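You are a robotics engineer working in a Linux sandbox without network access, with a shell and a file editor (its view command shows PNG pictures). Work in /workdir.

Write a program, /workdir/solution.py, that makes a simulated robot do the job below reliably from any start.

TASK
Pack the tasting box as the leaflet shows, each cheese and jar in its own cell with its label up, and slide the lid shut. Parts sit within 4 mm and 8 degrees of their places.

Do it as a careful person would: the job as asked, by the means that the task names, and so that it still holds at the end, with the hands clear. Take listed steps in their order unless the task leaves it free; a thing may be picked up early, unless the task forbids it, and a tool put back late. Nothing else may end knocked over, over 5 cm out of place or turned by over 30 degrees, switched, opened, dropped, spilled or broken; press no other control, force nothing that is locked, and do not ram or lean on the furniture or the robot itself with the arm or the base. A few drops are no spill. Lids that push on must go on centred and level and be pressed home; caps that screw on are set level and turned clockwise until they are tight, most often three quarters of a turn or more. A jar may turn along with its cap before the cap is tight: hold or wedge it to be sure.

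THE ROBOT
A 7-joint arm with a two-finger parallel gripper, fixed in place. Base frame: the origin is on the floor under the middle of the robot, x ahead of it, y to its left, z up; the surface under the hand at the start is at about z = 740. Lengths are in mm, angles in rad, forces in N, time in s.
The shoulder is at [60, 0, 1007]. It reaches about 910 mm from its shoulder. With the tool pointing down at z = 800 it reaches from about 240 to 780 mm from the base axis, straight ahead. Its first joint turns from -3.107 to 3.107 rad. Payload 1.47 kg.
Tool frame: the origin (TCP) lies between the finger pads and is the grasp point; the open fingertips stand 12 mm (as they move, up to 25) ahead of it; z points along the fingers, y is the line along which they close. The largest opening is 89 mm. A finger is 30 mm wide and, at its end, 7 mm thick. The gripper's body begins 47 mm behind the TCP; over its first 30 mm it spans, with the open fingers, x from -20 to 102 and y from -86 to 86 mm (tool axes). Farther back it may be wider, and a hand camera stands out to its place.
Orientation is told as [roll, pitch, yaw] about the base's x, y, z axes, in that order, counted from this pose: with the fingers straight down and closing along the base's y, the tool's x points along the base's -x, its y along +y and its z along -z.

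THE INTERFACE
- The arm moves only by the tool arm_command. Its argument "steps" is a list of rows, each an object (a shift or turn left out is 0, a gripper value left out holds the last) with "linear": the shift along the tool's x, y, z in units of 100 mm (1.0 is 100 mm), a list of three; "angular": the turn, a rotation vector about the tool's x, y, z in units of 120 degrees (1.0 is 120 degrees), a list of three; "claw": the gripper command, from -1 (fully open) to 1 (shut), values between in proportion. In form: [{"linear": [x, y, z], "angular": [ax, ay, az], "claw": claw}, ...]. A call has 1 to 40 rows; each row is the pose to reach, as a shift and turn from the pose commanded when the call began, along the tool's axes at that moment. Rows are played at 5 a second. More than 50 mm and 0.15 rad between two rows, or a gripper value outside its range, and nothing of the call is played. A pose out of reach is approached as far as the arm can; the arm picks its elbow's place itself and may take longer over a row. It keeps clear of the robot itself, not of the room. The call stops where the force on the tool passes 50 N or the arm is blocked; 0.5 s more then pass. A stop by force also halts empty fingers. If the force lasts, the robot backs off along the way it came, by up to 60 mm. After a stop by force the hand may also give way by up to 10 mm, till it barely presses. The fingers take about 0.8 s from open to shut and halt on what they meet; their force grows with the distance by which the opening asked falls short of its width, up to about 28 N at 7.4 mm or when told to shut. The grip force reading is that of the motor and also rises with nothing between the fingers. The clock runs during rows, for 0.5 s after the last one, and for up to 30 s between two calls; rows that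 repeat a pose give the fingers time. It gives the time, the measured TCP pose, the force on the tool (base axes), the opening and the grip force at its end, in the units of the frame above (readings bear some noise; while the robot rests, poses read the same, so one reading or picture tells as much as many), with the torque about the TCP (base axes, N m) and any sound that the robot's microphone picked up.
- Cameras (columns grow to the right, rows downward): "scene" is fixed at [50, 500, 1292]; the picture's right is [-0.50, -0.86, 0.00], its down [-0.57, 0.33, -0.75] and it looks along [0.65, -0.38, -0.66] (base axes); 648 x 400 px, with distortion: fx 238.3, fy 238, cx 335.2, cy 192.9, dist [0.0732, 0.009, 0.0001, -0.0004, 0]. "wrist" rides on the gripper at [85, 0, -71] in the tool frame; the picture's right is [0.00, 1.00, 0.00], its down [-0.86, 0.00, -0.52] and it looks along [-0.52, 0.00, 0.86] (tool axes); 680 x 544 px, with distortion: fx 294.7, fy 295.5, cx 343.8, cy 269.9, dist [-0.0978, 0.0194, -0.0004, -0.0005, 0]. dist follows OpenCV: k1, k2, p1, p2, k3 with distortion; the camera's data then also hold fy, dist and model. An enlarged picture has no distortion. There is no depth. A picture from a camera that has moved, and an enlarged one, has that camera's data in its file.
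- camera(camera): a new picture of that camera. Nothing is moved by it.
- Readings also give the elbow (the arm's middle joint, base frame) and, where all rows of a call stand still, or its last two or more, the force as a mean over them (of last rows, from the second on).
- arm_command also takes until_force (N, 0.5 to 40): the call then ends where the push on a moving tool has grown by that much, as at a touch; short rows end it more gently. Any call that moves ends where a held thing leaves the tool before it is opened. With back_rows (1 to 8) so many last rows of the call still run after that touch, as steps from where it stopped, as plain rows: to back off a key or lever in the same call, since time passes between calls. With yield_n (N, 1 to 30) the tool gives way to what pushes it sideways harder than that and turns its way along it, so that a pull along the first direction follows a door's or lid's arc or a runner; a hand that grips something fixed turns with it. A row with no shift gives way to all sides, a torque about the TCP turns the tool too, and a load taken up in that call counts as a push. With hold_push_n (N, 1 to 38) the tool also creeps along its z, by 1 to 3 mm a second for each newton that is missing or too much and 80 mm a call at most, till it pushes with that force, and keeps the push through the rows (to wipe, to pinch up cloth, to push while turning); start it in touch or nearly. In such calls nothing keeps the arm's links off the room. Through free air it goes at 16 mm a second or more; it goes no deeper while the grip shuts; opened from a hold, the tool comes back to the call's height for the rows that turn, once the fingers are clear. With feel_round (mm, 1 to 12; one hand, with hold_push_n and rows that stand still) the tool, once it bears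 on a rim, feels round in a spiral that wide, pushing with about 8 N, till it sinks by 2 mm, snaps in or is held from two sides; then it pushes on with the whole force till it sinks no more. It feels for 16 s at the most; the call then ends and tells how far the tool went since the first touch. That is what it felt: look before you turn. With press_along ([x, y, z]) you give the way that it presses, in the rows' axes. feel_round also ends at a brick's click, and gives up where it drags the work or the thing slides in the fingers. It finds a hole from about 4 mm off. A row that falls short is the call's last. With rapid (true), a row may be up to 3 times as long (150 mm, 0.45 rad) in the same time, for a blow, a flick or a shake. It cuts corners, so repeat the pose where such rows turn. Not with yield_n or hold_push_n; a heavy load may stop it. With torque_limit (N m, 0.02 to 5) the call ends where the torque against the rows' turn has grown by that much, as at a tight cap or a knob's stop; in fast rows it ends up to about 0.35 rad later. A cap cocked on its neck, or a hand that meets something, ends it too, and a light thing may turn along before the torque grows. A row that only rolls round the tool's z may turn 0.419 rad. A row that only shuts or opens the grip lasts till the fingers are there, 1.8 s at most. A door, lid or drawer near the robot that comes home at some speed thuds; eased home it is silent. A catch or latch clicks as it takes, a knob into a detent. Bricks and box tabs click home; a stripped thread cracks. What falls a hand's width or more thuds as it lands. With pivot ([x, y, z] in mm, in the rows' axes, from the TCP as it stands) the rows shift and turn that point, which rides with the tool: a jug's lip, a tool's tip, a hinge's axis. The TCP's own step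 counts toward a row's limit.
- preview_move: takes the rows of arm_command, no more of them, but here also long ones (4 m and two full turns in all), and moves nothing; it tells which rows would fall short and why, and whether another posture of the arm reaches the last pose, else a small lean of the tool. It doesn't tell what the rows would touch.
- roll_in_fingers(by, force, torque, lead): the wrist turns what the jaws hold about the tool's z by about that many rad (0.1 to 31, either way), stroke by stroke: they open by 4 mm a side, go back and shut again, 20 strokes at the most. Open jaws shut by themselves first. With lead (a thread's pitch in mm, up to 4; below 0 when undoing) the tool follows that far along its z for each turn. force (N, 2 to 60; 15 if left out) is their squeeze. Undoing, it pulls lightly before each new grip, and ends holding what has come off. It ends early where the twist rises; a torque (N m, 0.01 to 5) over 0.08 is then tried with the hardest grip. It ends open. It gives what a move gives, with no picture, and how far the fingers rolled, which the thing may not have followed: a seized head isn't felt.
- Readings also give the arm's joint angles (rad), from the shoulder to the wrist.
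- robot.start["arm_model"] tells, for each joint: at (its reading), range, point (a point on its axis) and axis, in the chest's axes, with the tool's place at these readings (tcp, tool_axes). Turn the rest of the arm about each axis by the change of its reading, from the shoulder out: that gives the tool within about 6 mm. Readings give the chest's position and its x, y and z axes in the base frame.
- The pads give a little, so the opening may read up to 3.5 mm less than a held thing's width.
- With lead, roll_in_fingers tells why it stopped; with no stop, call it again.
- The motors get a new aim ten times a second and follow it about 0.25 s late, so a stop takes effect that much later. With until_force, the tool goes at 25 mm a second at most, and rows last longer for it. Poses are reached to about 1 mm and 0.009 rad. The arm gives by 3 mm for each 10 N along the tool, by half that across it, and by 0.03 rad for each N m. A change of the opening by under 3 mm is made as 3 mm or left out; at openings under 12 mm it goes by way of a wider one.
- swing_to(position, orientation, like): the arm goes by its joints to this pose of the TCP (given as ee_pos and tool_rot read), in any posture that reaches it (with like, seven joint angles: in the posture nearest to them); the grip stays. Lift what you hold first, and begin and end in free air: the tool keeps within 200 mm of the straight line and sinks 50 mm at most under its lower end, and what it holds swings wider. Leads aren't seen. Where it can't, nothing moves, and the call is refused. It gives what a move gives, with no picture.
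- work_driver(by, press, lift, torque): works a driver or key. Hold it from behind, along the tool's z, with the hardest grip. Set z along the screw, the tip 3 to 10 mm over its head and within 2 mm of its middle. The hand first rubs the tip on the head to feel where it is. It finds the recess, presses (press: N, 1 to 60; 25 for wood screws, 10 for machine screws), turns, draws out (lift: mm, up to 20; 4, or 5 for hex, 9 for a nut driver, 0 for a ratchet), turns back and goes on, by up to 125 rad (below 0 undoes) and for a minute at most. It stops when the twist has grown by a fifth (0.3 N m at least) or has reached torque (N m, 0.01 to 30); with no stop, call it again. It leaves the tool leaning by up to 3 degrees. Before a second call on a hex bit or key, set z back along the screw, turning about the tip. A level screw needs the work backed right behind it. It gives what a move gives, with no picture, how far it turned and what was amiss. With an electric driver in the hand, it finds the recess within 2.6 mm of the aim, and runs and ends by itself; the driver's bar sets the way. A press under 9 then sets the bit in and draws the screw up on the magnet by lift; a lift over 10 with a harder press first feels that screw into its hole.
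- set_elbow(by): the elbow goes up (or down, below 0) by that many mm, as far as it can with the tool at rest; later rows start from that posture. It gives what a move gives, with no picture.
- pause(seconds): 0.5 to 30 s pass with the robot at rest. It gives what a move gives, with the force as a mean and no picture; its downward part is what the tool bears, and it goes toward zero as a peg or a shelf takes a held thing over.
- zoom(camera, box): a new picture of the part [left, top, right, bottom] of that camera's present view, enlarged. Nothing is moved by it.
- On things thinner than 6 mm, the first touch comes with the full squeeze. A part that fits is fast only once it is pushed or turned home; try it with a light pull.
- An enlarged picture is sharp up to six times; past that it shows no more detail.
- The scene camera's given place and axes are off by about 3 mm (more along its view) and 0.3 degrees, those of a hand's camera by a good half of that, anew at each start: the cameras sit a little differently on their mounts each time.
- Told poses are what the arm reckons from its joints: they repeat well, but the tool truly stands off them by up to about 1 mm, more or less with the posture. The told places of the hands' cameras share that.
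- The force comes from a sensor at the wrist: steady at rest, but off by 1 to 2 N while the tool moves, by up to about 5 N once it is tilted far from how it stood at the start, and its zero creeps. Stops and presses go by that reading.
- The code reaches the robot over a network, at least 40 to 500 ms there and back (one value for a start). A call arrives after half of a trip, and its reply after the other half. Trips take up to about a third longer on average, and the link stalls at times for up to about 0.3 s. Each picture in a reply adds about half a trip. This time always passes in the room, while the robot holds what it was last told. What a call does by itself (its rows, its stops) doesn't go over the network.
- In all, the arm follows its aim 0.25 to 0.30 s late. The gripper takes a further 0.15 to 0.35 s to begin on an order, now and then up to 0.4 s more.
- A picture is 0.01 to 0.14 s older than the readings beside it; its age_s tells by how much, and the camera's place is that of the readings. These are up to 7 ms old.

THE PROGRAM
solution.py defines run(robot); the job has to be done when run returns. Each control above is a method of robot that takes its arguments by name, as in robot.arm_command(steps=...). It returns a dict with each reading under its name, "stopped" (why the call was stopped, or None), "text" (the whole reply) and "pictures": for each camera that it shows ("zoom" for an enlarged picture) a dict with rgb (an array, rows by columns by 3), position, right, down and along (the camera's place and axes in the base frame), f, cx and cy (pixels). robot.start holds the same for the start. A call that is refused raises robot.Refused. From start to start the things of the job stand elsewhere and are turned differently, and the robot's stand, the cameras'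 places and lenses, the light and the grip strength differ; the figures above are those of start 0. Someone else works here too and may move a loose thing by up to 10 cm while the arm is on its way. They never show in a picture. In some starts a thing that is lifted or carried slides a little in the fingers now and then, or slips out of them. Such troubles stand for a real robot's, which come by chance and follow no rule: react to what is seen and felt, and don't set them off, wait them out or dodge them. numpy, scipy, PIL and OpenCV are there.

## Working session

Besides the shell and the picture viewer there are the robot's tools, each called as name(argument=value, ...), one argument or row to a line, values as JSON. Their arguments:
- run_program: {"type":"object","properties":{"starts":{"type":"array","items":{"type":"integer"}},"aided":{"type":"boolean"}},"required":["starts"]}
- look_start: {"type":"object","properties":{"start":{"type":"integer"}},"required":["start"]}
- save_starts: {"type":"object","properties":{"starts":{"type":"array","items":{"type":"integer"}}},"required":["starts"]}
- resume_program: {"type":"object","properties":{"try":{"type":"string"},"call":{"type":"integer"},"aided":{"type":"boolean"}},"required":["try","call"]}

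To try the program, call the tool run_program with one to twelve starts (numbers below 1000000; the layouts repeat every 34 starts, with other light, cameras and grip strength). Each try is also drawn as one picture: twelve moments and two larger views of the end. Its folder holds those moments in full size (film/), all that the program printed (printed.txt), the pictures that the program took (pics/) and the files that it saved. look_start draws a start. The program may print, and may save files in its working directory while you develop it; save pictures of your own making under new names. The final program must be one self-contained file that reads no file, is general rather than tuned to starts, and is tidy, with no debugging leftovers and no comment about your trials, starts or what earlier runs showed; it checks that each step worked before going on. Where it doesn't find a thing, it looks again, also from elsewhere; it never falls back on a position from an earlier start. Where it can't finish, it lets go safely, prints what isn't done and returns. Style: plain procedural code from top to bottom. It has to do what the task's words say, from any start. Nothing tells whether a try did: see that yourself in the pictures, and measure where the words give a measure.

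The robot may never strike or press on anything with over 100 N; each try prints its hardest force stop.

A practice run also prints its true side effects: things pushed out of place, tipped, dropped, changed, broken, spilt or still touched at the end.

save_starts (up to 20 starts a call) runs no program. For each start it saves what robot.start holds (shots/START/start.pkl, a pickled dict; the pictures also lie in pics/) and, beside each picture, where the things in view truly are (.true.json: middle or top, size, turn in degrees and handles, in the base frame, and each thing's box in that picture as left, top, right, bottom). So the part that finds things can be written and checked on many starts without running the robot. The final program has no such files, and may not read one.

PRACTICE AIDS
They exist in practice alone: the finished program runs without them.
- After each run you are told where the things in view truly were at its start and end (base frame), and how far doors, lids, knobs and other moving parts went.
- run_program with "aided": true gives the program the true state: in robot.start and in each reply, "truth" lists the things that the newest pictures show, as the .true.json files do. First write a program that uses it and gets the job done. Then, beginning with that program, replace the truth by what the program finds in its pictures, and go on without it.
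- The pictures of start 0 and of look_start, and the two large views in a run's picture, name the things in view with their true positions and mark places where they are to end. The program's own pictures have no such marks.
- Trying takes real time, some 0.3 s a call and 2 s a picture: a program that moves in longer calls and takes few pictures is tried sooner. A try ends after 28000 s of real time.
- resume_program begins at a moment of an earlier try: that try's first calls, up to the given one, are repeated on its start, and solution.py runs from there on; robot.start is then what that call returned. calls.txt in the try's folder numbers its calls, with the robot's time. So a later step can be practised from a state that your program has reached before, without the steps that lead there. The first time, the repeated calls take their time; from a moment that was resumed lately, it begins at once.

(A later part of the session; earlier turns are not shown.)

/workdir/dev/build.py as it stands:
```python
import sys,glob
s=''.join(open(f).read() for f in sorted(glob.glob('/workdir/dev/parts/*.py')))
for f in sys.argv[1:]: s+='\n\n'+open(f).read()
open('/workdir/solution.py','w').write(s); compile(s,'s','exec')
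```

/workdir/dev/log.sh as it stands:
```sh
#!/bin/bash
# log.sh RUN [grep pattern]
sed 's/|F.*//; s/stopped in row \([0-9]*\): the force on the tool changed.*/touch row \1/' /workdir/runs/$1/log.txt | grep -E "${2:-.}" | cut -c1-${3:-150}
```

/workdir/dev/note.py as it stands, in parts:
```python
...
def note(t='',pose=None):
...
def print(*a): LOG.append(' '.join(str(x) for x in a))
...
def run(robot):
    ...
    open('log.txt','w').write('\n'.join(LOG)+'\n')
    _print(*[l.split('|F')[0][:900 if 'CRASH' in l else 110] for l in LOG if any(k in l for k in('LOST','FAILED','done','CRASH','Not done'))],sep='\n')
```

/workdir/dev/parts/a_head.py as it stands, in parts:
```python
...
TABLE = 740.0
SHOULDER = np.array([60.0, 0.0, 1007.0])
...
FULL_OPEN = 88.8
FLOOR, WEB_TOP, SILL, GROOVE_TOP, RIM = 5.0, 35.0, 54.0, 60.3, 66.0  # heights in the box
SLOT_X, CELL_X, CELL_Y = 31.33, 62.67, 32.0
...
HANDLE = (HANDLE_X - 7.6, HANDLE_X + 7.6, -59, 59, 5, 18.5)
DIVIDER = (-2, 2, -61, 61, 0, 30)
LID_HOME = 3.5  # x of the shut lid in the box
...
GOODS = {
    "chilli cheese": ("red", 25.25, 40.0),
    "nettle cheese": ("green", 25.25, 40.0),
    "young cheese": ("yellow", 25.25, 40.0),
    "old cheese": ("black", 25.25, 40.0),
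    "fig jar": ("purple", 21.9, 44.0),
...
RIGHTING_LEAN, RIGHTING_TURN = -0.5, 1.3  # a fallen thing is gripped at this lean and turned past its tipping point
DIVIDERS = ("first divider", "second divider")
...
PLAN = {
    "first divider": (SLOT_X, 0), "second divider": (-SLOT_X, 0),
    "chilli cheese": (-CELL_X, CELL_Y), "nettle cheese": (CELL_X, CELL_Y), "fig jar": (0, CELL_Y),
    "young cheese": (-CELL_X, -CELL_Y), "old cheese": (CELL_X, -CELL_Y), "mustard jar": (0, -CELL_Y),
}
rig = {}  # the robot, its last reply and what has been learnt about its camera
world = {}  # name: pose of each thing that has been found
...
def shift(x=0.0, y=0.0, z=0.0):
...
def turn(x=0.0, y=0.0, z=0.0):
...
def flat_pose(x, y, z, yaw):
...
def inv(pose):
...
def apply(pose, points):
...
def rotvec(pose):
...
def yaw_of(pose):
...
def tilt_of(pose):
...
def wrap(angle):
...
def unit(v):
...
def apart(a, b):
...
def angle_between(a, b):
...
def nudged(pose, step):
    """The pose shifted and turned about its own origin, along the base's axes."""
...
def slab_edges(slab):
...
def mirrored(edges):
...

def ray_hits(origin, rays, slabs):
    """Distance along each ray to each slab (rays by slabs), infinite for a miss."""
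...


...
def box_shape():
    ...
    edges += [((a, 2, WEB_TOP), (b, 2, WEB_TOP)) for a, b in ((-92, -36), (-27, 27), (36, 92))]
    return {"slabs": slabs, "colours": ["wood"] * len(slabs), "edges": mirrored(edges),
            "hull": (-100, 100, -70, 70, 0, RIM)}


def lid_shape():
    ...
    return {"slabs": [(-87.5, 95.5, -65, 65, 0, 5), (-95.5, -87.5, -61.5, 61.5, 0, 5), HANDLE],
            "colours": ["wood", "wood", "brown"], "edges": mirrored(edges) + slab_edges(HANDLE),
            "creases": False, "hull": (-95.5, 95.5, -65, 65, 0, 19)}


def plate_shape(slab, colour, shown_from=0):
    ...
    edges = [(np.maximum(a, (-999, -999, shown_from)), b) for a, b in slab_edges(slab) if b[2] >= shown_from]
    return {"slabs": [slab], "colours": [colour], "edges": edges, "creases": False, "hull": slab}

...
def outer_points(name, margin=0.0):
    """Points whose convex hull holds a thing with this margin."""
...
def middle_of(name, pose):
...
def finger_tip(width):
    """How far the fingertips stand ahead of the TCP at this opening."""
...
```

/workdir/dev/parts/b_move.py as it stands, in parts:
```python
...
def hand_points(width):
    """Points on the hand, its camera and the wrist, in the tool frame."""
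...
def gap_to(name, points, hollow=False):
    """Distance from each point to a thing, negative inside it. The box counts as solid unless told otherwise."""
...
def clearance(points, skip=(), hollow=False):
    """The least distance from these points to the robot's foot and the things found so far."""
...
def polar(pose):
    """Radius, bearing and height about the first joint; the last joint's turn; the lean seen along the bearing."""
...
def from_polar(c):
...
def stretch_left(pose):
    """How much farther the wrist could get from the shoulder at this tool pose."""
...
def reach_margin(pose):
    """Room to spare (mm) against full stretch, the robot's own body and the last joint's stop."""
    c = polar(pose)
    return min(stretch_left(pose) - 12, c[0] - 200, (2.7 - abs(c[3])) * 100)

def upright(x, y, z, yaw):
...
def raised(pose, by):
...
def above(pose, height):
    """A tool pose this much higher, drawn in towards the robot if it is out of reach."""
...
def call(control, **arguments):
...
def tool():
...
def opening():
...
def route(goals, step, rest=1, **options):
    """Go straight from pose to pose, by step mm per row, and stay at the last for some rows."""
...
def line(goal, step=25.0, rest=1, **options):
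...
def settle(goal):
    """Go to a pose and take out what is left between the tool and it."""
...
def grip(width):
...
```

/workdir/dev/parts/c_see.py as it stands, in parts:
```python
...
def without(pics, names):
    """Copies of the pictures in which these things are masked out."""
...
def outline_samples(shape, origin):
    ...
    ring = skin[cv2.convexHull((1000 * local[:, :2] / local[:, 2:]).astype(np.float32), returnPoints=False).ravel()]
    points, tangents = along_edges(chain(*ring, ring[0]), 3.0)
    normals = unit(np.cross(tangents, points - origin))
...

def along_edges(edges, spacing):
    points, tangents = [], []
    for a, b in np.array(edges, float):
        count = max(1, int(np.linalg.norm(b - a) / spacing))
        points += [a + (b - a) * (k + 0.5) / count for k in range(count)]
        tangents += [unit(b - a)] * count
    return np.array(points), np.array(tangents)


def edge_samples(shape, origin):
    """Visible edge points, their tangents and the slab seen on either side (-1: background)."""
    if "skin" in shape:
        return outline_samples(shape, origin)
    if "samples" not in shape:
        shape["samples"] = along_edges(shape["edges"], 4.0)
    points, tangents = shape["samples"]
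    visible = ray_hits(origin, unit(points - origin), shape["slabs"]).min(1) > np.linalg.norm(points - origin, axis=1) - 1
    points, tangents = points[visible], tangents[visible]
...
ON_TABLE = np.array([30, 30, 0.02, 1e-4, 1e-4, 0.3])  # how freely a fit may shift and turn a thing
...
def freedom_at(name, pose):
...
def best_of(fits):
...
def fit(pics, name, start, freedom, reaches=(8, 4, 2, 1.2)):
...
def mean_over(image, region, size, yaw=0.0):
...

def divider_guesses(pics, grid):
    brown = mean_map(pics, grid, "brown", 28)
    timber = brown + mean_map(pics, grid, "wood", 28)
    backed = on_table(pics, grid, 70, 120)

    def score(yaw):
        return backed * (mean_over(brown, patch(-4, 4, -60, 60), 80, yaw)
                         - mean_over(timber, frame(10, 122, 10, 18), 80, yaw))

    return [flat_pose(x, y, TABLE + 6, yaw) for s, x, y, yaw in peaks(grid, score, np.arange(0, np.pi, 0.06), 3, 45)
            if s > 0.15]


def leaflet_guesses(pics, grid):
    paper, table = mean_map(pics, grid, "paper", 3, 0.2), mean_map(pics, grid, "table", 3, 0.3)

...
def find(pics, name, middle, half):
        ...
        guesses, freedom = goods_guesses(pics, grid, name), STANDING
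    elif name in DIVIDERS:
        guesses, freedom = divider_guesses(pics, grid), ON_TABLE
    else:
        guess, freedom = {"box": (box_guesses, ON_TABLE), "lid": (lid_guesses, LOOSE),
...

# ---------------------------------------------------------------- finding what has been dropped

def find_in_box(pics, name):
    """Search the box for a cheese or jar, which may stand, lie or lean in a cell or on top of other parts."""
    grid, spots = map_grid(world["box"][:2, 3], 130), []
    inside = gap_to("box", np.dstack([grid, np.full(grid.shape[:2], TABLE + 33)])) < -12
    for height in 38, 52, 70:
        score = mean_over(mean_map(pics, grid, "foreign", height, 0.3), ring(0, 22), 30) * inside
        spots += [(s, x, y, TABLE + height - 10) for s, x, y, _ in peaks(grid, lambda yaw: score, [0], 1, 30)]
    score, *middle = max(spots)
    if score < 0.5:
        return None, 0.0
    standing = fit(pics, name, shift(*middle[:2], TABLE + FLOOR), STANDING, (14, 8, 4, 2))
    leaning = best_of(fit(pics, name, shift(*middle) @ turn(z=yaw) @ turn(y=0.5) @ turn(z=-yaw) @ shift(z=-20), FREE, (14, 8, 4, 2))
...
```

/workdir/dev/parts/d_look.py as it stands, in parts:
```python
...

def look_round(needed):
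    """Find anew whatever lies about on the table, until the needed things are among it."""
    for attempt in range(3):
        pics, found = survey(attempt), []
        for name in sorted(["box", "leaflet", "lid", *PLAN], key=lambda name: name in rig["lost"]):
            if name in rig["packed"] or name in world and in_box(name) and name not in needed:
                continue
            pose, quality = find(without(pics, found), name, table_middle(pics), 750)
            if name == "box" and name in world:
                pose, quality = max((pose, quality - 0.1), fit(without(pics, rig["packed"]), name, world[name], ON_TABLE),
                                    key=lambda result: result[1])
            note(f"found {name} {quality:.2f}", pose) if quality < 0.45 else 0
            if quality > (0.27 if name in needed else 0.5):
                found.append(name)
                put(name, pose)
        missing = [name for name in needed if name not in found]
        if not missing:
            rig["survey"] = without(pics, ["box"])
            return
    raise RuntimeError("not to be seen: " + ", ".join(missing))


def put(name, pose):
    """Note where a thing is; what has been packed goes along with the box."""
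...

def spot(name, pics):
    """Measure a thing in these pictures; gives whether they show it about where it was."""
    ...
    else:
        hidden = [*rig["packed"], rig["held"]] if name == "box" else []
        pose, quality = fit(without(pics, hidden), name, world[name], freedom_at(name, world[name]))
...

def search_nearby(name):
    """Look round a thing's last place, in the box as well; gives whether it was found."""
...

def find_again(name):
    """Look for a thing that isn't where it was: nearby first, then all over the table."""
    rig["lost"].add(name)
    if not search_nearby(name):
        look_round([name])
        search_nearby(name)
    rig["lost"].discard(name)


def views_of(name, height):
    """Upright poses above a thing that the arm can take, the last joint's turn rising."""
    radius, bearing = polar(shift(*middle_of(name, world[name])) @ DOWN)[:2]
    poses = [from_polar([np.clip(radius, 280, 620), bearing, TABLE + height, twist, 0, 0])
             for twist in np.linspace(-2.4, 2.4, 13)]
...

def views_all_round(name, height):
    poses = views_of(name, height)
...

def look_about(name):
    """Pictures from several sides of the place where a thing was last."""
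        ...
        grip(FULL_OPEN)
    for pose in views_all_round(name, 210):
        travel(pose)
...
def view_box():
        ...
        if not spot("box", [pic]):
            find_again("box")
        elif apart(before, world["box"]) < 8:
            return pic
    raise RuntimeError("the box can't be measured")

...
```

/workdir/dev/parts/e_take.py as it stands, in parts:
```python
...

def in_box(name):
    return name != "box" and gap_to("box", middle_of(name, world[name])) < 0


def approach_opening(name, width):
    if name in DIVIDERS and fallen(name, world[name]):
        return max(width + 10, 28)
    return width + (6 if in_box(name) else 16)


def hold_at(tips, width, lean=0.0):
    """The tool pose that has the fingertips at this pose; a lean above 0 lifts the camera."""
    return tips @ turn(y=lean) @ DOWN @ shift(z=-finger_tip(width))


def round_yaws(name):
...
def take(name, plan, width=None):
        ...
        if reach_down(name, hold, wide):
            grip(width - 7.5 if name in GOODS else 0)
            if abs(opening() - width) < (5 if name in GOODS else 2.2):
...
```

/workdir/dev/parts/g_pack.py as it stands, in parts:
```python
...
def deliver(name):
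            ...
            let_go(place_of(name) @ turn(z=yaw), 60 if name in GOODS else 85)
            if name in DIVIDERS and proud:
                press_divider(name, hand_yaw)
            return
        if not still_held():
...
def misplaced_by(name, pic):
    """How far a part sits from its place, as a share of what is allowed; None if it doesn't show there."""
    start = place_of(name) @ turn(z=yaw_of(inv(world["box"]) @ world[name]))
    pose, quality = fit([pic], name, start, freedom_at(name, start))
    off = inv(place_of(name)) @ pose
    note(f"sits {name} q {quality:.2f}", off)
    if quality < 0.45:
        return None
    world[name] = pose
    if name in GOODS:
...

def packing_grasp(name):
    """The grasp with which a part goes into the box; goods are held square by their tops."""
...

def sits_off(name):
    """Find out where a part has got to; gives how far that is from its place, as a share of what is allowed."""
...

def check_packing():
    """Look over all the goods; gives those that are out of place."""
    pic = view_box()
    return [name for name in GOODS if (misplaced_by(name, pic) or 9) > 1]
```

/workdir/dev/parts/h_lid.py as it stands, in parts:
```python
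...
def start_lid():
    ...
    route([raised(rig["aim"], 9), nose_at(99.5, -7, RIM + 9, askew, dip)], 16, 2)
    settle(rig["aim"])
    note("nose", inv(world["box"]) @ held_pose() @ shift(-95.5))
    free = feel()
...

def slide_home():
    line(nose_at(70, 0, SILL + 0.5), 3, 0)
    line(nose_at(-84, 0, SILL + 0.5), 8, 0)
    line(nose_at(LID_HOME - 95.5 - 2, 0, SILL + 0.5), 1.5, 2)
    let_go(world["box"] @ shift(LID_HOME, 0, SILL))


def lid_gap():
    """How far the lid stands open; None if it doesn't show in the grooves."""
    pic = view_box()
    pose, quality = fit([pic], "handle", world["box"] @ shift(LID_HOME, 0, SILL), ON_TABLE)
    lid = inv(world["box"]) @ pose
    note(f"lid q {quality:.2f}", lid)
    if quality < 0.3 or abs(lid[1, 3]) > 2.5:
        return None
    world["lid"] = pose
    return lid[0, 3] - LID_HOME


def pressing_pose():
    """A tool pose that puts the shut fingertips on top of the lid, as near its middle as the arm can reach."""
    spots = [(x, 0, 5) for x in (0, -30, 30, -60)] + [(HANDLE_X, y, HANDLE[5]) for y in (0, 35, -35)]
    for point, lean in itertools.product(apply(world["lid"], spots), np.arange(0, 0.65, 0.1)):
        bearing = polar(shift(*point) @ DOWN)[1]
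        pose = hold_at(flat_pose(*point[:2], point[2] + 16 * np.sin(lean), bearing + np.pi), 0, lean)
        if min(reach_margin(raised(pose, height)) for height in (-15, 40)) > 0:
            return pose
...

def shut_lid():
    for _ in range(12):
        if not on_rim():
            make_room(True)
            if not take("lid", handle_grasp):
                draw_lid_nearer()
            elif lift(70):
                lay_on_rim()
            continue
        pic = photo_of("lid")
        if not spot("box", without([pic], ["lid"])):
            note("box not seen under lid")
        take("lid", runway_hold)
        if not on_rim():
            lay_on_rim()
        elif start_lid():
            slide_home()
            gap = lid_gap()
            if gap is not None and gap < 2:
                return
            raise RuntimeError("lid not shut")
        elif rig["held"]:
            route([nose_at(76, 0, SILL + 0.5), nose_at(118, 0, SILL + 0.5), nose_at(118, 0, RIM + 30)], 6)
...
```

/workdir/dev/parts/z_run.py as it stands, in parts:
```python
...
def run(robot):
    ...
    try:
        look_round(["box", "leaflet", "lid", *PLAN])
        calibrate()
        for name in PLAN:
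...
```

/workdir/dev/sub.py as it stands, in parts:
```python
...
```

```bash
cd /workdir; python3 - <<'E'
import json,glob
f=glob.glob('shots/0/pics/*scene*.true.json')[0]
for t in json.load(open(f))['things']: print({k:v for k,v in t.items() if k not in('box',)})
E
grep -n "LOST" -B3 runs/*/log.txt | cut -c1-150 | sed 's/|F.*//'
```

```text
{'name': 'open tasting box', 'centre': [465.0, 102.0, 773.0], 'size': [200.0, 140.0, 66.0], 'yaw': -167.0, 'tilt': 0, 'foot_top_z': [740.0, 806.0]}
{'name': 'cross divider', 'centre': [491.0, 323.0, 761.0], 'size': [4.0, 122.0, 30.0], 'yaw': -101.0, 'tilt': 0, 'foot_top_z': [746.0, 776.0]}
{'name': 'cross divider', 'centre': [480.0, 264.0, 761.0], 'size': [4.0, 122.0, 30.0], 'yaw': -101.0, 'tilt': 0, 'foot_top_z': [746.0, 776.0]}
{'name': 'baby chilli cheese', 'centre': [400.0, 516.0, 760.0], 'size': [51.0, 51.0, 40.0], 'yaw': 21.0, 'tilt': 0, 'foot_top_z': [740.0, 780.0]}
{'name': 'mini fig jam jar', 'centre': [303.0, 162.0, 762.0], 'size': [45.0, 45.0, 44.0], 'yaw': -14.0, 'tilt': 0, 'foot_top_z': [740.0, 784.0]}
{'name': 'baby nettle cheese', 'centre': [293.0, 36.0, 760.0], 'size': [51.0, 51.0, 40.0], 'yaw': 125.0, 'tilt': 0, 'foot_top_z': [740.0, 780.0]}
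{'name': 'baby young cheese', 'centre': [288.0, 364.0, 760.0], 'size': [51.0, 51.0, 40.0], 'yaw': -113.0, 'tilt': 0, 'foot_top_z': [740.0, 780.0]}
{'name': 'mini mustard jar', 'centre': [543.0, 440.0, 762.0], 'size': [45.0, 45.0, 44.0], 'yaw': -76.0, 'tilt': 0, 'foot_top_z': [740.0, 784.0]}
{'name': 'baby old cheese', 'centre': [352.0, 240.0, 760.0], 'size': [51.0, 51.0, 40.0], 'yaw': -173.0, 'tilt': 0, 'foot_top_z': [740.0, 780.0]}
{'name': 'sliding box lid', 'centre': [455.0, -87.0, 749.0], 'size': [191.0, 130.0, 19.0], 'yaw': 172.0, 'tilt': 0, 'foot_top_z': [740.0, 759.0]}
{'name': 'divider block', 'centre': [485.0, 293.0, 748.0], 'size': [120.0, 100.0, 16.0], 'yaw': -101.0, 'tilt': 0, 'foot_top_z': [740.0, 756.0]}
{'name': 'leaflet', 'centre': [745.0, 131.0, 873.0], 'size': [420.0, 193.0, 265.0], 'yaw': -87.0, 'tilt': 0, 'foot_top_z': [740.0, 1005.0]}
runs/017_start29/log.txt-23-[201] sits chilli cheese q 0.88 ([-1.1, 0.5, 0.0], [0.0, -0.0, -67.42]) 
runs/017_start29/log.txt-24-[201] take nettle cheese [461.33, 1.06, 793.87, 0.12, -0.0, -0.0]  
runs/017_start29/log.txt-25-[219] stop stopped in row 6: the held thing left the tool; the commanded pose is now the measured one  
runs/017_start29/log.txt:26:[219] LOST nettle cheese ([287.8, 412.1, 798.3], [0.11, -0.17, 10.14]) 
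--
runs/017_start29/log.txt-47-[401] sits young cheese q 0.83 ([-0.5, 0.7, 0.0], [-0.0, -0.0, 22.44]) 
runs/017_start29/log.txt-48-[401] take old cheese [440.9, 0.83, 793.86, 0.35, 0.0, -0.0]  
runs/017_start29/log.txt-49-[420] stop stopped in row 12: the held thing left the tool; the commanded pose is now the measured one  
runs/017_start29/log.txt:50:[420] LOST old cheese ([345.8, 127.0, 813.9], [0.02, 0.05, -7.68]) 
--
runs/019_start2/log.txt-39-[424] set down ([508.6, 468.4, 745.8], [-0.11, -0.36, 47.85]) 
runs/019_start2/log.txt-40-[427] take nettle cheese [655.0, 0.81, 784.07, 0.42, 0.0, 0.0]  
runs/019_start2/log.txt-41-[445] stop stopped in row 8: the held thing left the tool; the commanded pose is now the measured one  
runs/019_start2/log.txt:42:[445] LOST nettle cheese ([457.8, 382.7, 800.3], [0.0, -0.0, 35.17]) 
--
runs/019_start6/log.txt-10-[105] take second divider [683.66, -1.02, 786.56, -0.21, 0.0, 0.0]  
runs/019_start6/log.txt-11-[110] spot second divider q 1.00 moved 12.3 ([414.8, -573.6, 746.0], [0.0, 0.0, 15.45]) 
runs/019_start6/log.txt-12-[125] stop stopped in row 16: the held thing left the tool; the commanded pose is now the measured one  
runs/019_start6/log.txt:13:[125] LOST second divider ([240.4, -422.9, 823.6], [-0.06, 0.0, -7.32]) 
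```

```bash
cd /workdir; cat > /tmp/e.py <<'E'
exec(open('/workdir/dev/sub.py').read())
# edge samples are made once, with the shape
redo('c_see','along_edges','')
sub('a_head','def ray_hits(','''def along_edges(edges, spacing):
    """Evenly spaced points on these edges, and the edge's direction at each."""
    points, tangents = [], []
    for a, b in np.array(edges, float):
        count = max(1, int(np.linalg.norm(b - a) / spacing))
        points += [a + (b - a) * (k + 0.5) / count for k in range(count)]
        tangents += [unit(b - a)] * count
    return np.array(points), np.array(tangents)


def ray_hits(''')
sub('a_head','"edges": mirrored(edges),','"edges": along_edges(mirrored(edges), 4),')
sub('a_head','"edges": mirrored(edges) + slab_edges(HANDLE),','"edges": along_edges(mirrored(edges) + slab_edges(HANDLE), 4),')
sub('a_head','"edges": edges, "creases"','"edges": along_edges(edges, 4), "creases"')
sub('c_see','''    if "samples" not in shape:
        shape["samples"] = along_edges(shape["edges"], 4.0)
    points, tangents = shape["samples"]
''','''    points, tangents = shape["edges"]
''')
redo('c_see','divider_guesses','''
def divider_guesses(pics, grid):
    backed, guesses = on_table(pics, grid, 70, 120), []
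    for height, half, attitude in (28, 4, shift(z=6)), (4, 14, shift(z=2) @ turn(y=np.pi / 2) @ shift(z=-15)):
        brown = mean_map(pics, grid, "brown", height)
        timber = brown + mean_map(pics, grid, "wood", height)

        def score(yaw):
            return backed * (mean_over(brown, patch(-half, half, -60, 60), 90, yaw)
                             - mean_over(timber, frame(2 * half + 2, 122, 10, 18), 90, yaw))

        guesses += [flat_pose(x, y, TABLE, yaw) @ attitude
                    for s, x, y, yaw in peaks(grid, score, np.arange(0, np.pi, 0.06), 3, 45) if s > 0.15 + 0.04 * (half - 4)]
    return guesses
''')
sub('c_see','''# ---------------------------------------------------------------- finding what has been dropped
''','''# ---------------------------------------------------------------- finding what has been dropped

def rested(name, pose):
    """A fitted pose, made exactly level if it nearly is, and set on the table or the box's floor if it nearly touches."""
    axis = pose[:3, np.abs(pose[2, :3]).argmax()]
    lean, middle = np.cross(axis * np.sign(axis[2]), (0, 0, 1)), middle_of(name, pose)
    if np.linalg.norm(lean) > 0.07 or name == "lid" or name in GOODS and abs(pose[2, 2]) < 0.9:
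        return pose
    pose = shift(*middle) @ turn(*lean) @ shift(*-middle) @ pose
    lowest = apply(pose, outer_points(name))[:, 2].min() - TABLE - FLOOR * (gap_to("box", middle) < 0)
    return raised(pose, -lowest) if abs(lowest) < 2.5 else pose

''')

redo('d_look','look_round','''
def look_round(needed):
    """Find anew whatever lies about on the table, from other places too if need be; gives the needed things not seen."""
    for attempt in range(3):
        pics, found = survey(attempt), []
        rig["survey"] = without(pics, ["box"])
        for name in sorted(["box", "leaflet", "lid", *PLAN], key=lambda name: name in rig["lost"]):
            if name in rig["packed"] or name in world and in_box(name) and name not in rig["lost"]:
                continue
            pose, quality, rest = None, 0.0, without(pics, found + rig["packed"])
            if name in world and name not in rig["lost"]:
                pose, quality = fit(rest, name, world[name], freedom_at(name, world[name]))
            if quality < 0.55:
                pose, quality = best_of([(pose, quality), find(rest, name, table_middle(pics), 750)])
            note(f"found {name} {quality:.2f}", pose) if quality < 0.45 else 0
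            if quality > (0.27 if name in needed else 0.5):
                found.append(name)
                put(name, pose)
        missing = [name for name in needed if name not in found]
        if not missing:
            break
    return missing
''')
redo('d_look','search_nearby','''
def search_nearby(name, height):
    """Look round a thing's last place, in the box as well; gives its likeliest pose and how well that fits."""
    pics, middle = look_about(name, height), middle_of(name, world[name])[:2]
    others = set(world) - {name}
    if name == "box":
        return find(without(pics, others - set(rig["packed"])), name, middle, 300)
    if gap_to("box", middle_of(name, world[name])) < 100:
        spot("box", without(pics, ["lid"]))
    if name in GOODS:
        fits = [find(without(pics, others), name, middle, 300)]
        if fits[0][1] < 0.7:
            fits.append(find_in_box(without(pics, others & set(GOODS)), name))
    else:
        fits = [find_plate(without(pics, others - {"box"}), name, middle)]
    pose, quality = best_of(fits)
    note(f"nearby {name} q {quality:.2f}", pose)
    return (None, 0.0) if pose is None else (rested(name, pose), quality)
''')
redo('d_look','find_again','''
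def find_again(name):
    """Look for a thing that isn't where it was: nearby first, then all over the table."""
    rig["lost"].add(name)
    pose, quality = search_nearby(name, 210)
    if quality < 0.5:
        look_round([name])
        pose, quality = best_of([(pose, quality), search_nearby(name, 240)])
    if quality < 0.3:
        raise RuntimeError(f"the {name} is not to be seen")
    put(name, pose)
    rig["lost"].discard(name)
''')
sub('d_look','def look_about(name):','def look_about(name, height):')
sub('d_look','views_all_round(name, 210):','views_all_round(name, height):')
sub('z_run','''        look_round(["box", "leaflet", "lid", *PLAN])
''','''        missing = look_round(["box", "leaflet", "lid", *PLAN])
        if missing:
            raise RuntimeError("not to be seen: " + ", ".join(missing))
''')
sub('b_move','''    c = polar(pose)
    return min(stretch_left(pose) - 12, c[0] - 200, (2.7 - abs(c[3])) * 100)''','''    c, wrist = polar(pose), apply(pose, (0, 0, -247)) - SHOULDER
    return min(stretch_left(pose) - 12, c[0] - 200, np.hypot(*wrist[:2]) - 180, (2.7 - abs(c[3])) * 100)''')
sub('e_take','grip(width - 7.5 if name in GOODS else 0)','grip(width - 7.5 if name in GOODS else width - 2.5 if width > 20 else 0)')

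sub('g_pack','def packing_grasp(name):','''def tipping(name):
    """How a divider that lies flat on a wall tips as slanting fingers close on its faces."""
    up = np.round(world[name][2, 0]) * (abs(world[name][2, 0]) > 0.98)
    return shift(-2 * up, 0, 11) @ turn(y=0.44 * up) @ shift(2 * up, 0, -11)


def face_grasp(name):
    if tilt_of(tipping(name)) > 0:
        return best_grasp(name, [tipping(name) @ shift(z=4) @ hold for hold in grasps(name, [0])])
    return first_found(best_grasp(name, [shift(z=less) @ hold for hold in grasps(name)]) for less in (0, 6))


def edge_grasp(name):
    """A grasp of a fallen divider across its height, with the fingertips almost level with its far face."""
    up = np.sign(world[name][2, 0])
    seats = [shift(-1.4 * up, 0, 15) @ turn(y=up * np.pi / 2) @ turn(z=yaw) for yaw in (np.pi / 2, -np.pi / 2)]
    return first_found(best_grasp(name, [hold_at(shift(y=y) @ seat, DIVIDER[5], lean) for seat in seats for lean in (0, 0.3, -0.3)], DIVIDER[5])
                       for y in (0, 25, -25, 48, -48))


def lay_on_wall(name):
    """Lay a divider that is held by its edges on a wall of the box, its top edge outward, to take it by its faces."""
    view_box()
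    if not still_held():
        return
    lying = turn(x=-np.pi / 2) @ turn(z=np.sign(rig["in hand"][2, 0]) * np.pi / 2) @ shift(z=-15)
    walls = [turn(z=yaw) @ shift(x, 66) for yaw in (0, np.pi) for x in (0, 35, -35)] + [turn(z=np.pi / 2) @ shift(0, 96)]

    def merit(place):
        world[name] = place
        hold = face_grasp(name)
        if hold is None:
            return -np.inf
        return min(spare([tool_for(place), place @ hold]), polar(place @ hold @ shift(z=-300))[0] - 220)

    set_down(max((world["box"] @ wall @ shift(z=RIM + 2) @ lying for wall in walls), key=merit))


def packing_grasp(name):''')
sub('g_pack','''    if name in DIVIDERS:
        return best_grasp(name, grasps(name))
''','''    if name in DIVIDERS:
        return face_grasp(name)
''')
redo('g_pack','fetch','''
def turn_up(name):
    """Bring a part that can't be gripped for packing into a better lie or to a better spot."""
    if name in DIVIDERS:
        if not take(name, lambda: edge_grasp(name), DIVIDER[5]):
            raise RuntimeError(f"there is no way to grip the {name}")
        if lift(90):
            lay_on_wall(name)
        return
    righting = take(name, lambda: righting_grasp(name))
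    if not righting and not take(name, lambda: best_grasp(name, grasps(name))):
        raise RuntimeError(f"there is no way to grip the {name}")
    attitude = tool() @ turn(y=RIGHTING_TURN * righting) @ rig["in hand"]
    if lift(76 if in_box(name) else 58):
        set_on_table(attitude)


def fetch(name):
    """Lift a part for packing; gives False if it first had to be turned over or moved."""
    if take(name, lambda: packing_grasp(name)):
        if name in DIVIDERS:
            rig["in hand"] = rig["in hand"] @ tipping(name)
        return lift(76 if in_box(name) else 58)
    look_round([])
    if packing_grasp(name) is None:
        turn_up(name)
    return False
''')
redo('g_pack','sits_off','''
def at_place(name):
    off = inv(place_of(name)) @ world[name]
    return np.hypot(*off[:2, 3]) < 12 and abs(off[2, 3]) < 2 and tilt_of(off) < 0.07


def sits_off(name):
    """Find out where a part has got to; gives how far that is from its place, as a share of what is allowed."""
    if at_place(name) and name not in rig["lost"]:
        pic = photo()
        error = misplaced_by(name, pic) if spot("box", [pic]) else np.inf
        if error > 0.7:
            error = misplaced_by(name, view_box())
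        if error < np.inf:
            return error
        rig["lost"].add(name)
    if name in rig["lost"]:
        find_again(name)
    return misplaced_by(name, view_box()) if at_place(name) else np.inf
''')
sub('g_pack','; None if it doesn\'t show there."""','; infinite if it doesn\'t show there."""')
sub('g_pack','''    if quality < 0.45:
        return None
    world[name] = pose''','''    if quality < 0.45:
        return np.inf
    world[name] = pose''')
sub('g_pack','(misplaced_by(name, pic) or 9) > 1','misplaced_by(name, pic) > 1')
sub('g_pack','''            if name in DIVIDERS and proud:
                press_divider(name, hand_yaw)
''','''            if name in DIVIDERS and proud and not press_divider(name, hand_yaw):
                rig["lost"].add(name)
''')
E
python3 /tmp/e.py
cat > dev/inject.py <<'E'
# practice only: opens the fingers at a chosen point of a carry, to rehearse the recovery
_travel=travel
DROPS={}
def travel(goal):
    name=rig['held']
    if name and DROPS.get(name):
        share,*rest=DROPS[name].pop(0)
        if share is not None:
            a,b=polar(tool()),polar(goal)
            p=from_polar(a+(b-a)*share)
            if rest: p=shift(*rest[0][:3])@nudged(p,np.array([0,0,0,*rest[0][3:]]))
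            _travel(p); w=opening()
            grip(w+25); grip(max(w-3,0)); note('INJECTED '+name,inv(world['box'])@held_pose())
            return 'left'
    return _travel(goal)
_find_again=find_again
def find_again(name):
    try: _find_again(name)
    finally:
        r=call('camera',camera='wrist')
        tr=r.get('truth') or []
        tr=tr['things'] if isinstance(tr,dict) else tr
        key=name.split()[name in DIVIDERS]
        note('TRUTH '+str([(t['centre'],t['yaw'],t['tilt']) for t in tr if key in t['name'] and 'block' not in t['name']])+' est '+str(middle_of(name,world[name]).round(1).tolist())+f' tilt {np.degrees(tilt_of(world[name])):.0f}')
E
cat > dev/x12.py <<'E'
def _run(robot):
    begin(robot)
    look_round(["box","leaflet","lid",*PLAN])
    calibrate()
    DROPS.update({DIVIDERS[0]:[(0.0,(-60,70,20,0.3,0.3,0))],DIVIDERS[1]:[(0.8,)]})
    pack(DIVIDERS[0]); pack(DIVIDERS[1])
    print('done')
E
python3 dev/build.py dev/note.py dev/inject.py dev/x12.py
```

```text
(no output)
```

run_program(
  starts=[0],
  aided=true,
)

```text
start 0: the program ran to its end; ended at 318 s after 150 calls; force stops 0; side effects: none; picture: runs/023_start0/film.png
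truly, at the start (base frame, mm): open tasting box middle [465.0, 102.0, 773.0], turned -167.0 degrees; cross divider middle [491.0, 323.0, 761.0], turned -101.0 degrees; cross divider middle [480.0, 264.0, 761.0], turned -101.0 degrees; baby chilli cheese middle [400.0, 516.0, 760.0], turned 21.0 degrees; mini fig jam jar middle [303.0, 162.0, 762.0], turned -14.0 degrees; baby nettle cheese middle [293.0, 36.0, 760.0], turned 125.0 degrees; baby young cheese middle [288.0, 364.0, 760.0], turned -113.0 degrees; mini mustard jar middle [543.0, 440.0, 762.0], turned -76.0 degrees; baby old cheese middle [352.0, 240.0, 760.0], turned -173.0 degrees; sliding box lid middle [455.0, -87.0, 749.0], turned 172.0 degrees; divider block middle [485.0, 293.0, 748.0], turned -101.0 degrees; leaflet middle [745.0, 131.0, 873.0], turned -87.0 degrees
truly, at the end (base frame, mm): open tasting box middle [465.0, 101.0, 773.0], turned -167.0 degrees; cross divider middle [496.0, 109.0, 760.0], turned -167.0 degrees; cross divider middle [435.0, 94.0, 760.0], turned 15.0 degrees; baby chilli cheese middle [400.0, 516.0, 760.0], turned 21.0 degrees; mini fig jam jar middle [303.0, 162.0, 762.0], turned -14.0 degrees; baby nettle cheese middle [293.0, 36.0, 760.0], turned 125.0 degrees; baby young cheese middle [288.0, 364.0, 760.0], turned -113.0 degrees; mini mustard jar middle [543.0, 440.0, 762.0], turned -76.0 degrees; baby old cheese middle [352.0, 240.0, 760.0], turned -173.0 degrees; sliding box lid middle [455.0, -87.0, 749.0], turned 172.0 degrees; divider block middle [485.0, 293.0, 748.0], turned -101.0 degrees; leaflet middle [745.0, 131.0, 873.0], turned -87.0 degrees; lid rest middle [300.0, -190.0, 747.0], turned -90.0 degrees
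[86] LOST first divider ([409.3, 344.1, 834.9], [20.19, -13.63, 77.13]) 
[189] LOST second divider ([497.6, 142.8, 819.5], [-0.11, 0.0, 170.82]) 
done
```

```bash
cd /workdir; dev/log.sh 023_start0 . 200
```

```text
[22] found second divider 0.40 ([488.7, 316.5, 746.0], [0.0, 0.0, 78.95]) 
[61] calibrated [-0.3, -0.8, -0.7] rms 0.17 n 4  
[61] take first divider [510.63, 0.53, 786.56, -0.67, -0.0, -0.0]  
[68] spot first divider q 1.00 moved 3.8 ([479.5, 263.9, 746.0], [-0.0, 0.0, 79.43]) 
[86] INJECTED first divider ([-2.2, -248.8, 94.9], [20.19, -13.64, -116.27]) 
[86] LOST first divider ([409.3, 344.1, 834.9], [20.19, -13.63, 77.13]) 
[106] nearby first divider q 0.97 ([400.0, 348.3, 744.2], [-3.16, 0.41, 87.94]) 
[106] TRUTH [([491.0, 323.0, 761.0], -101.0, 0), ([399.0, 349.0, 758.0], -92.0, 3)] est [399.1, 348.4, 759.1] tilt 0  
[106] take first divider [471.75, 0.83, 784.7, -0.87, -0.0, -0.0]  
[148] stop touch row 11
[148] divider down ([-1.6, -0.1, 15.7], [0.11, 0.29, 0.13]) 
[158] pressed ([-0.1, -0.3, 0.1], [-0.23, 0.12, 0.06]) 
[160] sits first divider q 1.00 ([0.5, -0.0, 0.0], [0.0, 0.0, 1.82]) 
[160] take second divider [547.95, 0.61, 786.56, -0.8, 0.0, 0.0]  
[168] spot second divider q 1.00 moved 6.6 ([490.4, 322.8, 746.0], [0.0, 0.0, 79.51]) 
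[189] INJECTED second divider ([-41.2, -32.9, 79.6], [-0.12, 0.0, -22.69]) 
[189] LOST second divider ([497.6, 142.8, 819.5], [-0.11, 0.0, 170.82]) 
[208] nearby second divider q 0.97 ([503.8, 108.4, 777.4], [77.71, 76.81, 92.64]) 
[208] TRUTH [([519.0, 112.0, 777.0], 101.0, 89), ([435.0, 94.0, 760.0], 15.0, 0)] est [518.3, 112.1, 778.1] tilt 87  
[227] take second divider [470.7, 0.24, 801.31, -1.56, -0.07, -0.05]  
[258] stop touch row 7
[258] set down ([-1.1, -0.7, 0.4], [-0.05, -0.01, -0.16]) 
[262] take second divider [415.71, 0.47, 822.09, -0.23, -1.1, 0.26]  
[313] stop touch row 16
[313] divider down ([0.3, -0.2, 0.9], [0.09, -0.11, -0.09]) 
[318] sits second divider q 1.00 ([0.2, -0.2, 0.0], [-0.0, -0.0, -0.21]) 
done
```

View /workdir/runs/023_start0/film.png

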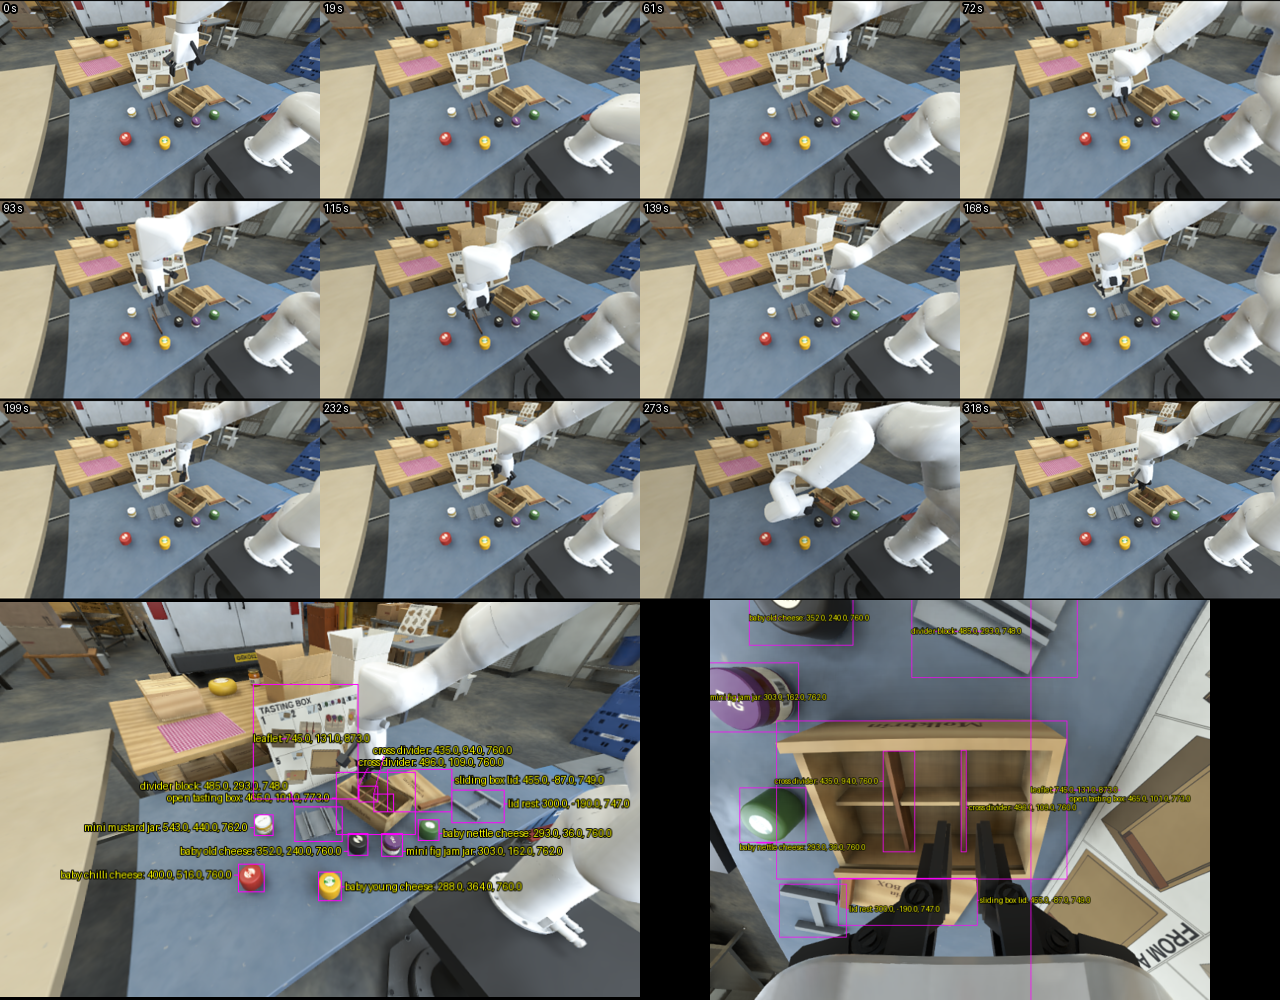

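```bash
cd /workdir; cat > /tmp/e.py <<'E'
exec(open('/workdir/dev/sub.py').read())
sub('d_look','''hidden = [*rig["packed"], rig["held"]] if name == "box" else []''','''hidden = [*rig["packed"], rig["held"], "lid" * on_rim()] if name == "box" else []''')
redo('h_lid','on_rim','')
sub('d_look','def spot(name, pics):','''def in_box(name):
    return name != "box" and gap_to("box", middle_of(name, world[name])) < 0


def on_rim():
    lid = inv(world["box"]) @ world["lid"]
    return rig["held"] != "lid" and np.hypot(*lid[:2, 3]) < 70 and abs(lid[2, 3] - RIM) < 4 and tilt_of(lid) < 0.04


def in_grooves():
    lid = inv(world["box"]) @ world["lid"]
    return -5 < lid[0, 3] < 185 and abs(lid[1, 3]) < 4 and abs(lid[2, 3] - SILL) < 5 and np.linalg.norm(rotvec(lid)) < 0.08


def spot(name, pics):''')
redo('e_take','in_box','')
sub('d_look','''hidden = [*rig["packed"], rig["held"], "lid" * on_rim()] if name == "box" else []''','''hidden = [*rig["packed"], rig["held"], *["lid"] * int(on_rim())] if name == "box" else []''')

redo('g_pack','pack','''
def straighten(name):
    """Push a divider that has been knocked askew square again, from an empty cell into which it juts."""
    askew = wrap(2 * yaw_of(inv(world["box"]) @ world[name]))
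    for y in CELL_Y, -CELL_Y:
        side = -np.sign(y * askew)
        spots = [(PLAN[name][0] + side * off, y, z + finger_tip(0)) for off, z in ((28, 100), (28, 29), (9.7, 29))]
        ways = [[world["box"] @ upright(*spot, yaw) for spot in spots] for yaw in (np.pi / 2, -np.pi / 2)]
        over, beside, against = max(ways, key=spare)
        if spare([over, against]) > 0 and clearance(apply(beside, hand_points(0)), ["box", *DIVIDERS]) > 2:
            grip(0)
            travel(over)
            if not line(beside, 5, until_force=4):
                route([against, against, beside], 3)
            line(over, 15)
            grip(FULL_OPEN)
            return


def square_dividers():
    for name in DIVIDERS:
        if 0.6 < misplaced_by(name, view_box()) < np.inf:
            straighten(name)


def pack(name):
    """Put one part in its place and see that it sits there."""
    for attempt in range(14):
        if not in_box(name):
            make_room(False)
        if fetch(name):
            deliver(name)
        done = sits_off(name) < (0.7 if attempt < 3 else 0.9)
        if done:
            rig["packed"].append(name)
        if attempt > 0 and name in GOODS and (done or not in_box(name)):
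            square_dividers()
        if done:
            return
    raise RuntimeError(f"the {name} doesn't stay in its place")
''')
redo('g_pack','check_packing','''
def out_of_place():
    """Look over the packed box, from a second side where in doubt; gives the parts that don't sit right."""
    pic = view_box()
    doubtful = [name for name in PLAN if misplaced_by(name, pic) > 0.8]
    if doubtful:
        travel(min(views_of("box", 215), key=lambda pose: abs(angle_between(pose, tool()) - np.pi / 2)))
        pic = photo_of("box")
        spot("box", [pic])
    return [name for name in doubtful if misplaced_by(name, pic) > 0.9]


def put_right():
    """Pack anew whatever has been pushed out of place; gives the parts that still don't sit right."""
    for _ in range(2):
        amiss = out_of_place()
        if not amiss:
            return []
        for name in [name for name in amiss if name in GOODS]:
            rig["packed"].remove(name)
            if sits_off(name) > 0.8:
                pack(name)
            else:
                rig["packed"].append(name)
        square_dividers()
    return out_of_place()
''')
sub('g_pack','''    pose, quality = fit([pic], name, start, freedom_at(name, start))
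    off = inv(place_of(name)) @ pose''','''    starts = [start @ turn(z=yaw) for yaw in ((0, 0.12, -0.12) if name in DIVIDERS else (0,))]
    pics = without([pic], set(rig["packed"]) & set(GOODS) if name in DIVIDERS else [])
    pose, quality = best_of(fit(pics, name, start, freedom_at(name, start)) for start in starts)
    off = inv(place_of(name)) @ pose''')

redo('h_lid','slide_home','''
def slide_home():
    line(nose_at(-84, 0, SILL + 0.5), 8, 0)
    line(nose_at(LID_HOME - 95.5 - 2, 0, SILL + 0.5), 1.5, 2)
    if still_held():
        let_go(world["box"] @ shift(max((inv(world["box"]) @ held_pose())[0, 3], LID_HOME), 0, SILL))


def slide_in():
    """Take the lid off the rim and slide it into its grooves, or lay it back if its nose doesn't enter."""
    laid = world["lid"]
    if not spot("box", [photo_of("lid")]):
        view_box()
    if not take("lid", lambda: runway_hold() if on_rim() else None):
        return
    if apart(laid, world["lid"]) > 8:  # the box may have been moved along with it
        if lift(40):
            lay_on_rim()
    elif start_lid():
        line(nose_at(70, 0, SILL + 0.5), 3, 0)
        slide_home()
    elif still_held():
        route([nose_at(76, 0, SILL + 0.5), nose_at(118, 0, SILL + 0.5), nose_at(118, 0, RIM + 30)], 6)
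        if still_held():
            lay_on_rim()
''')
redo('h_lid','lid_gap','''
def lid_gap():
    """How far the lid stands open; infinite if it doesn't show in the grooves."""
    expected = inv(world["box"]) @ world["lid"]
    pic = view_box()
    pose, quality = fit([pic], "handle", world["box"] @ shift(expected[0, 3], 0, SILL), ON_TABLE)
    lid = inv(world["box"]) @ pose
    note(f"lid q {quality:.2f}", lid)
    if quality < 0.3 or abs(lid[1, 3]) > 2.5:
        rig["lost"].add("lid")
        return np.inf
    world["lid"] = pose
    return lid[0, 3] - LID_HOME
''')
redo('h_lid','shut_lid','''
def shut_lid():
    """Bring the lid on from wherever it is: from the table to the rim, from there into the grooves, and home."""
    for _ in range(16):
        if "lid" in rig["lost"]:
            find_again("lid")
        if in_grooves():
            gap = lid_gap()
            if gap < 1.5:
                return
            if gap < np.inf and take("lid", runway_hold):
                slide_home()
        elif on_rim():
            slide_in()
        else:
            make_room(True)
            if not take("lid", handle_grasp):
                draw_lid_nearer()
            elif lift(70):
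                lay_on_rim()
    raise RuntimeError("the lid doesn't slide shut")
''')
sub('h_lid','''    settle(rig["aim"])
    note("nose"''','''    if not still_held():
        return False
    settle(rig["aim"])
    note("nose"''')
sub('h_lid','''        find_again("box")
    set_on_table()''','''        find_again("box")
        if not still_held():
            return
    set_on_table()''')
redo('z_run','run','''
def stand_clear():
    """Set down whatever is held and raise the hand."""
    if rig["held"] not in (None, "box"):
        try:
            set_on_table(held_pose())
        except RuntimeError:
            line(raised(tool(), -250), 5, until_force=3)
    if still_held():
        let_go(held_pose())
    line(above(tool(), max(TABLE + 260 - tool()[2, 3], 0)), 25)


def run(robot):
    begin(robot)
    amiss, shut = [], False
    try:
        missing = look_round(["box", "leaflet", "lid", *PLAN])
        if missing:
            raise RuntimeError("not to be seen: " + ", ".join(missing))
        calibrate()
        for name in PLAN:
            pack(name)
        amiss = put_right()
        shut_lid()
        shut = True
    except (RuntimeError, robot.Refused) as trouble:
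        print(f"Stopped: {trouble}.")
    stand_clear()
    undone = [f"the {name} is not in its place" for name in PLAN if name in amiss or name not in rig["packed"]]
    undone += [] if shut else ["the lid is not shut"]
    print("Not done: " + "; ".join(undone) + "." if undone else "The box is packed and shut.")
''')
E
python3 /tmp/e.py; sed -i "s/('LOST','FAILED','done','CRASH','Not done')/('LOST','FAILED','done','CRASH','Stopped','is packed')/" dev/note.py
cat > dev/x13.py <<'E'
_run0=_run
def _run(robot):
    k=int(abs(robot.start['ee_pos'][1])*10)%2
    DROPS.update({DIVIDERS[0]:[(0.15,(0,0,20,0.5,0.5,0))],'chilli cheese':[(1.0,(7,7,0,0,0,0))],'fig jar':[(1.0,(-7,6,0,0,0,0))],'old cheese':[(0.5,)],'lid':[(0.4,)]})
    _run0(robot)
E
python3 dev/build.py dev/note.py dev/inject.py dev/x13.py
```

```text
(no output)
```

run_program(
  starts=[13],
  aided=true,
)

```text
start 13: the program ran to its end; ended at 288 s after 139 calls; force stops 0; side effects: none; picture: runs/024_start13/film.png
truly, at the start (base frame, mm): open tasting box middle [493.0, 152.0, 773.0], turned -104.0 degrees; cross divider middle [608.0, 391.0, 761.0], turned -98.0 degrees; cross divider middle [600.0, 332.0, 761.0], turned -98.0 degrees; baby chilli cheese middle [525.0, 592.0, 760.0], turned -116.0 degrees; mini fig jam jar middle [656.0, 501.0, 762.0], turned 115.0 degrees; baby nettle cheese middle [375.0, 543.0, 760.0], turned -153.0 degrees; baby young cheese middle [425.0, 333.0, 760.0], turned -76.0 degrees; mini mustard jar middle [506.0, 482.0, 762.0], turned 113.0 degrees; baby old cheese middle [343.0, 281.0, 760.0], turned -68.0 degrees; sliding box lid middle [451.0, -138.0, 764.0], turned 17.0 degrees; lid rest middle [408.0, -138.0, 747.0], turned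 -82.0 degrees; divider block middle [604.0, 361.0, 748.0], turned -98.0 degrees; leaflet middle [830.0, 229.0, 873.0], turned -100.0 degrees
truly, at the end (base frame, mm): open tasting box middle [493.0, 152.0, 773.0], turned -104.0 degrees; cross divider middle [613.0, 392.0, 761.0], turned -98.0 degrees; cross divider middle [564.0, 310.0, 748.0], turned -149.0 degrees; baby chilli cheese middle [525.0, 592.0, 760.0], turned -116.0 degrees; mini fig jam jar middle [656.0, 501.0, 762.0], turned 115.0 degrees; baby nettle cheese middle [375.0, 543.0, 760.0], turned -153.0 degrees; baby young cheese middle [425.0, 333.0, 760.0], turned -76.0 degrees; mini mustard jar middle [506.0, 482.0, 762.0], turned 113.0 degrees; baby old cheese middle [343.0, 281.0, 760.0], turned -68.0 degrees; sliding box lid middle [451.0, -138.0, 764.0], turned 17.0 degrees; divider block middle [609.0, 362.0, 748.0], turned -98.0 degrees; leaflet middle [830.0, 229.0, 873.0], turned -100.0 degrees
[76] LOST first divider ([571.2, 310.8, 848.3], [34.65, -22.73, 74.38]) 
Stopped: there is no way to grip the first divider.
Not done: the first divider is not in its place; the second divider is not in its place; the chilli cheese is
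```

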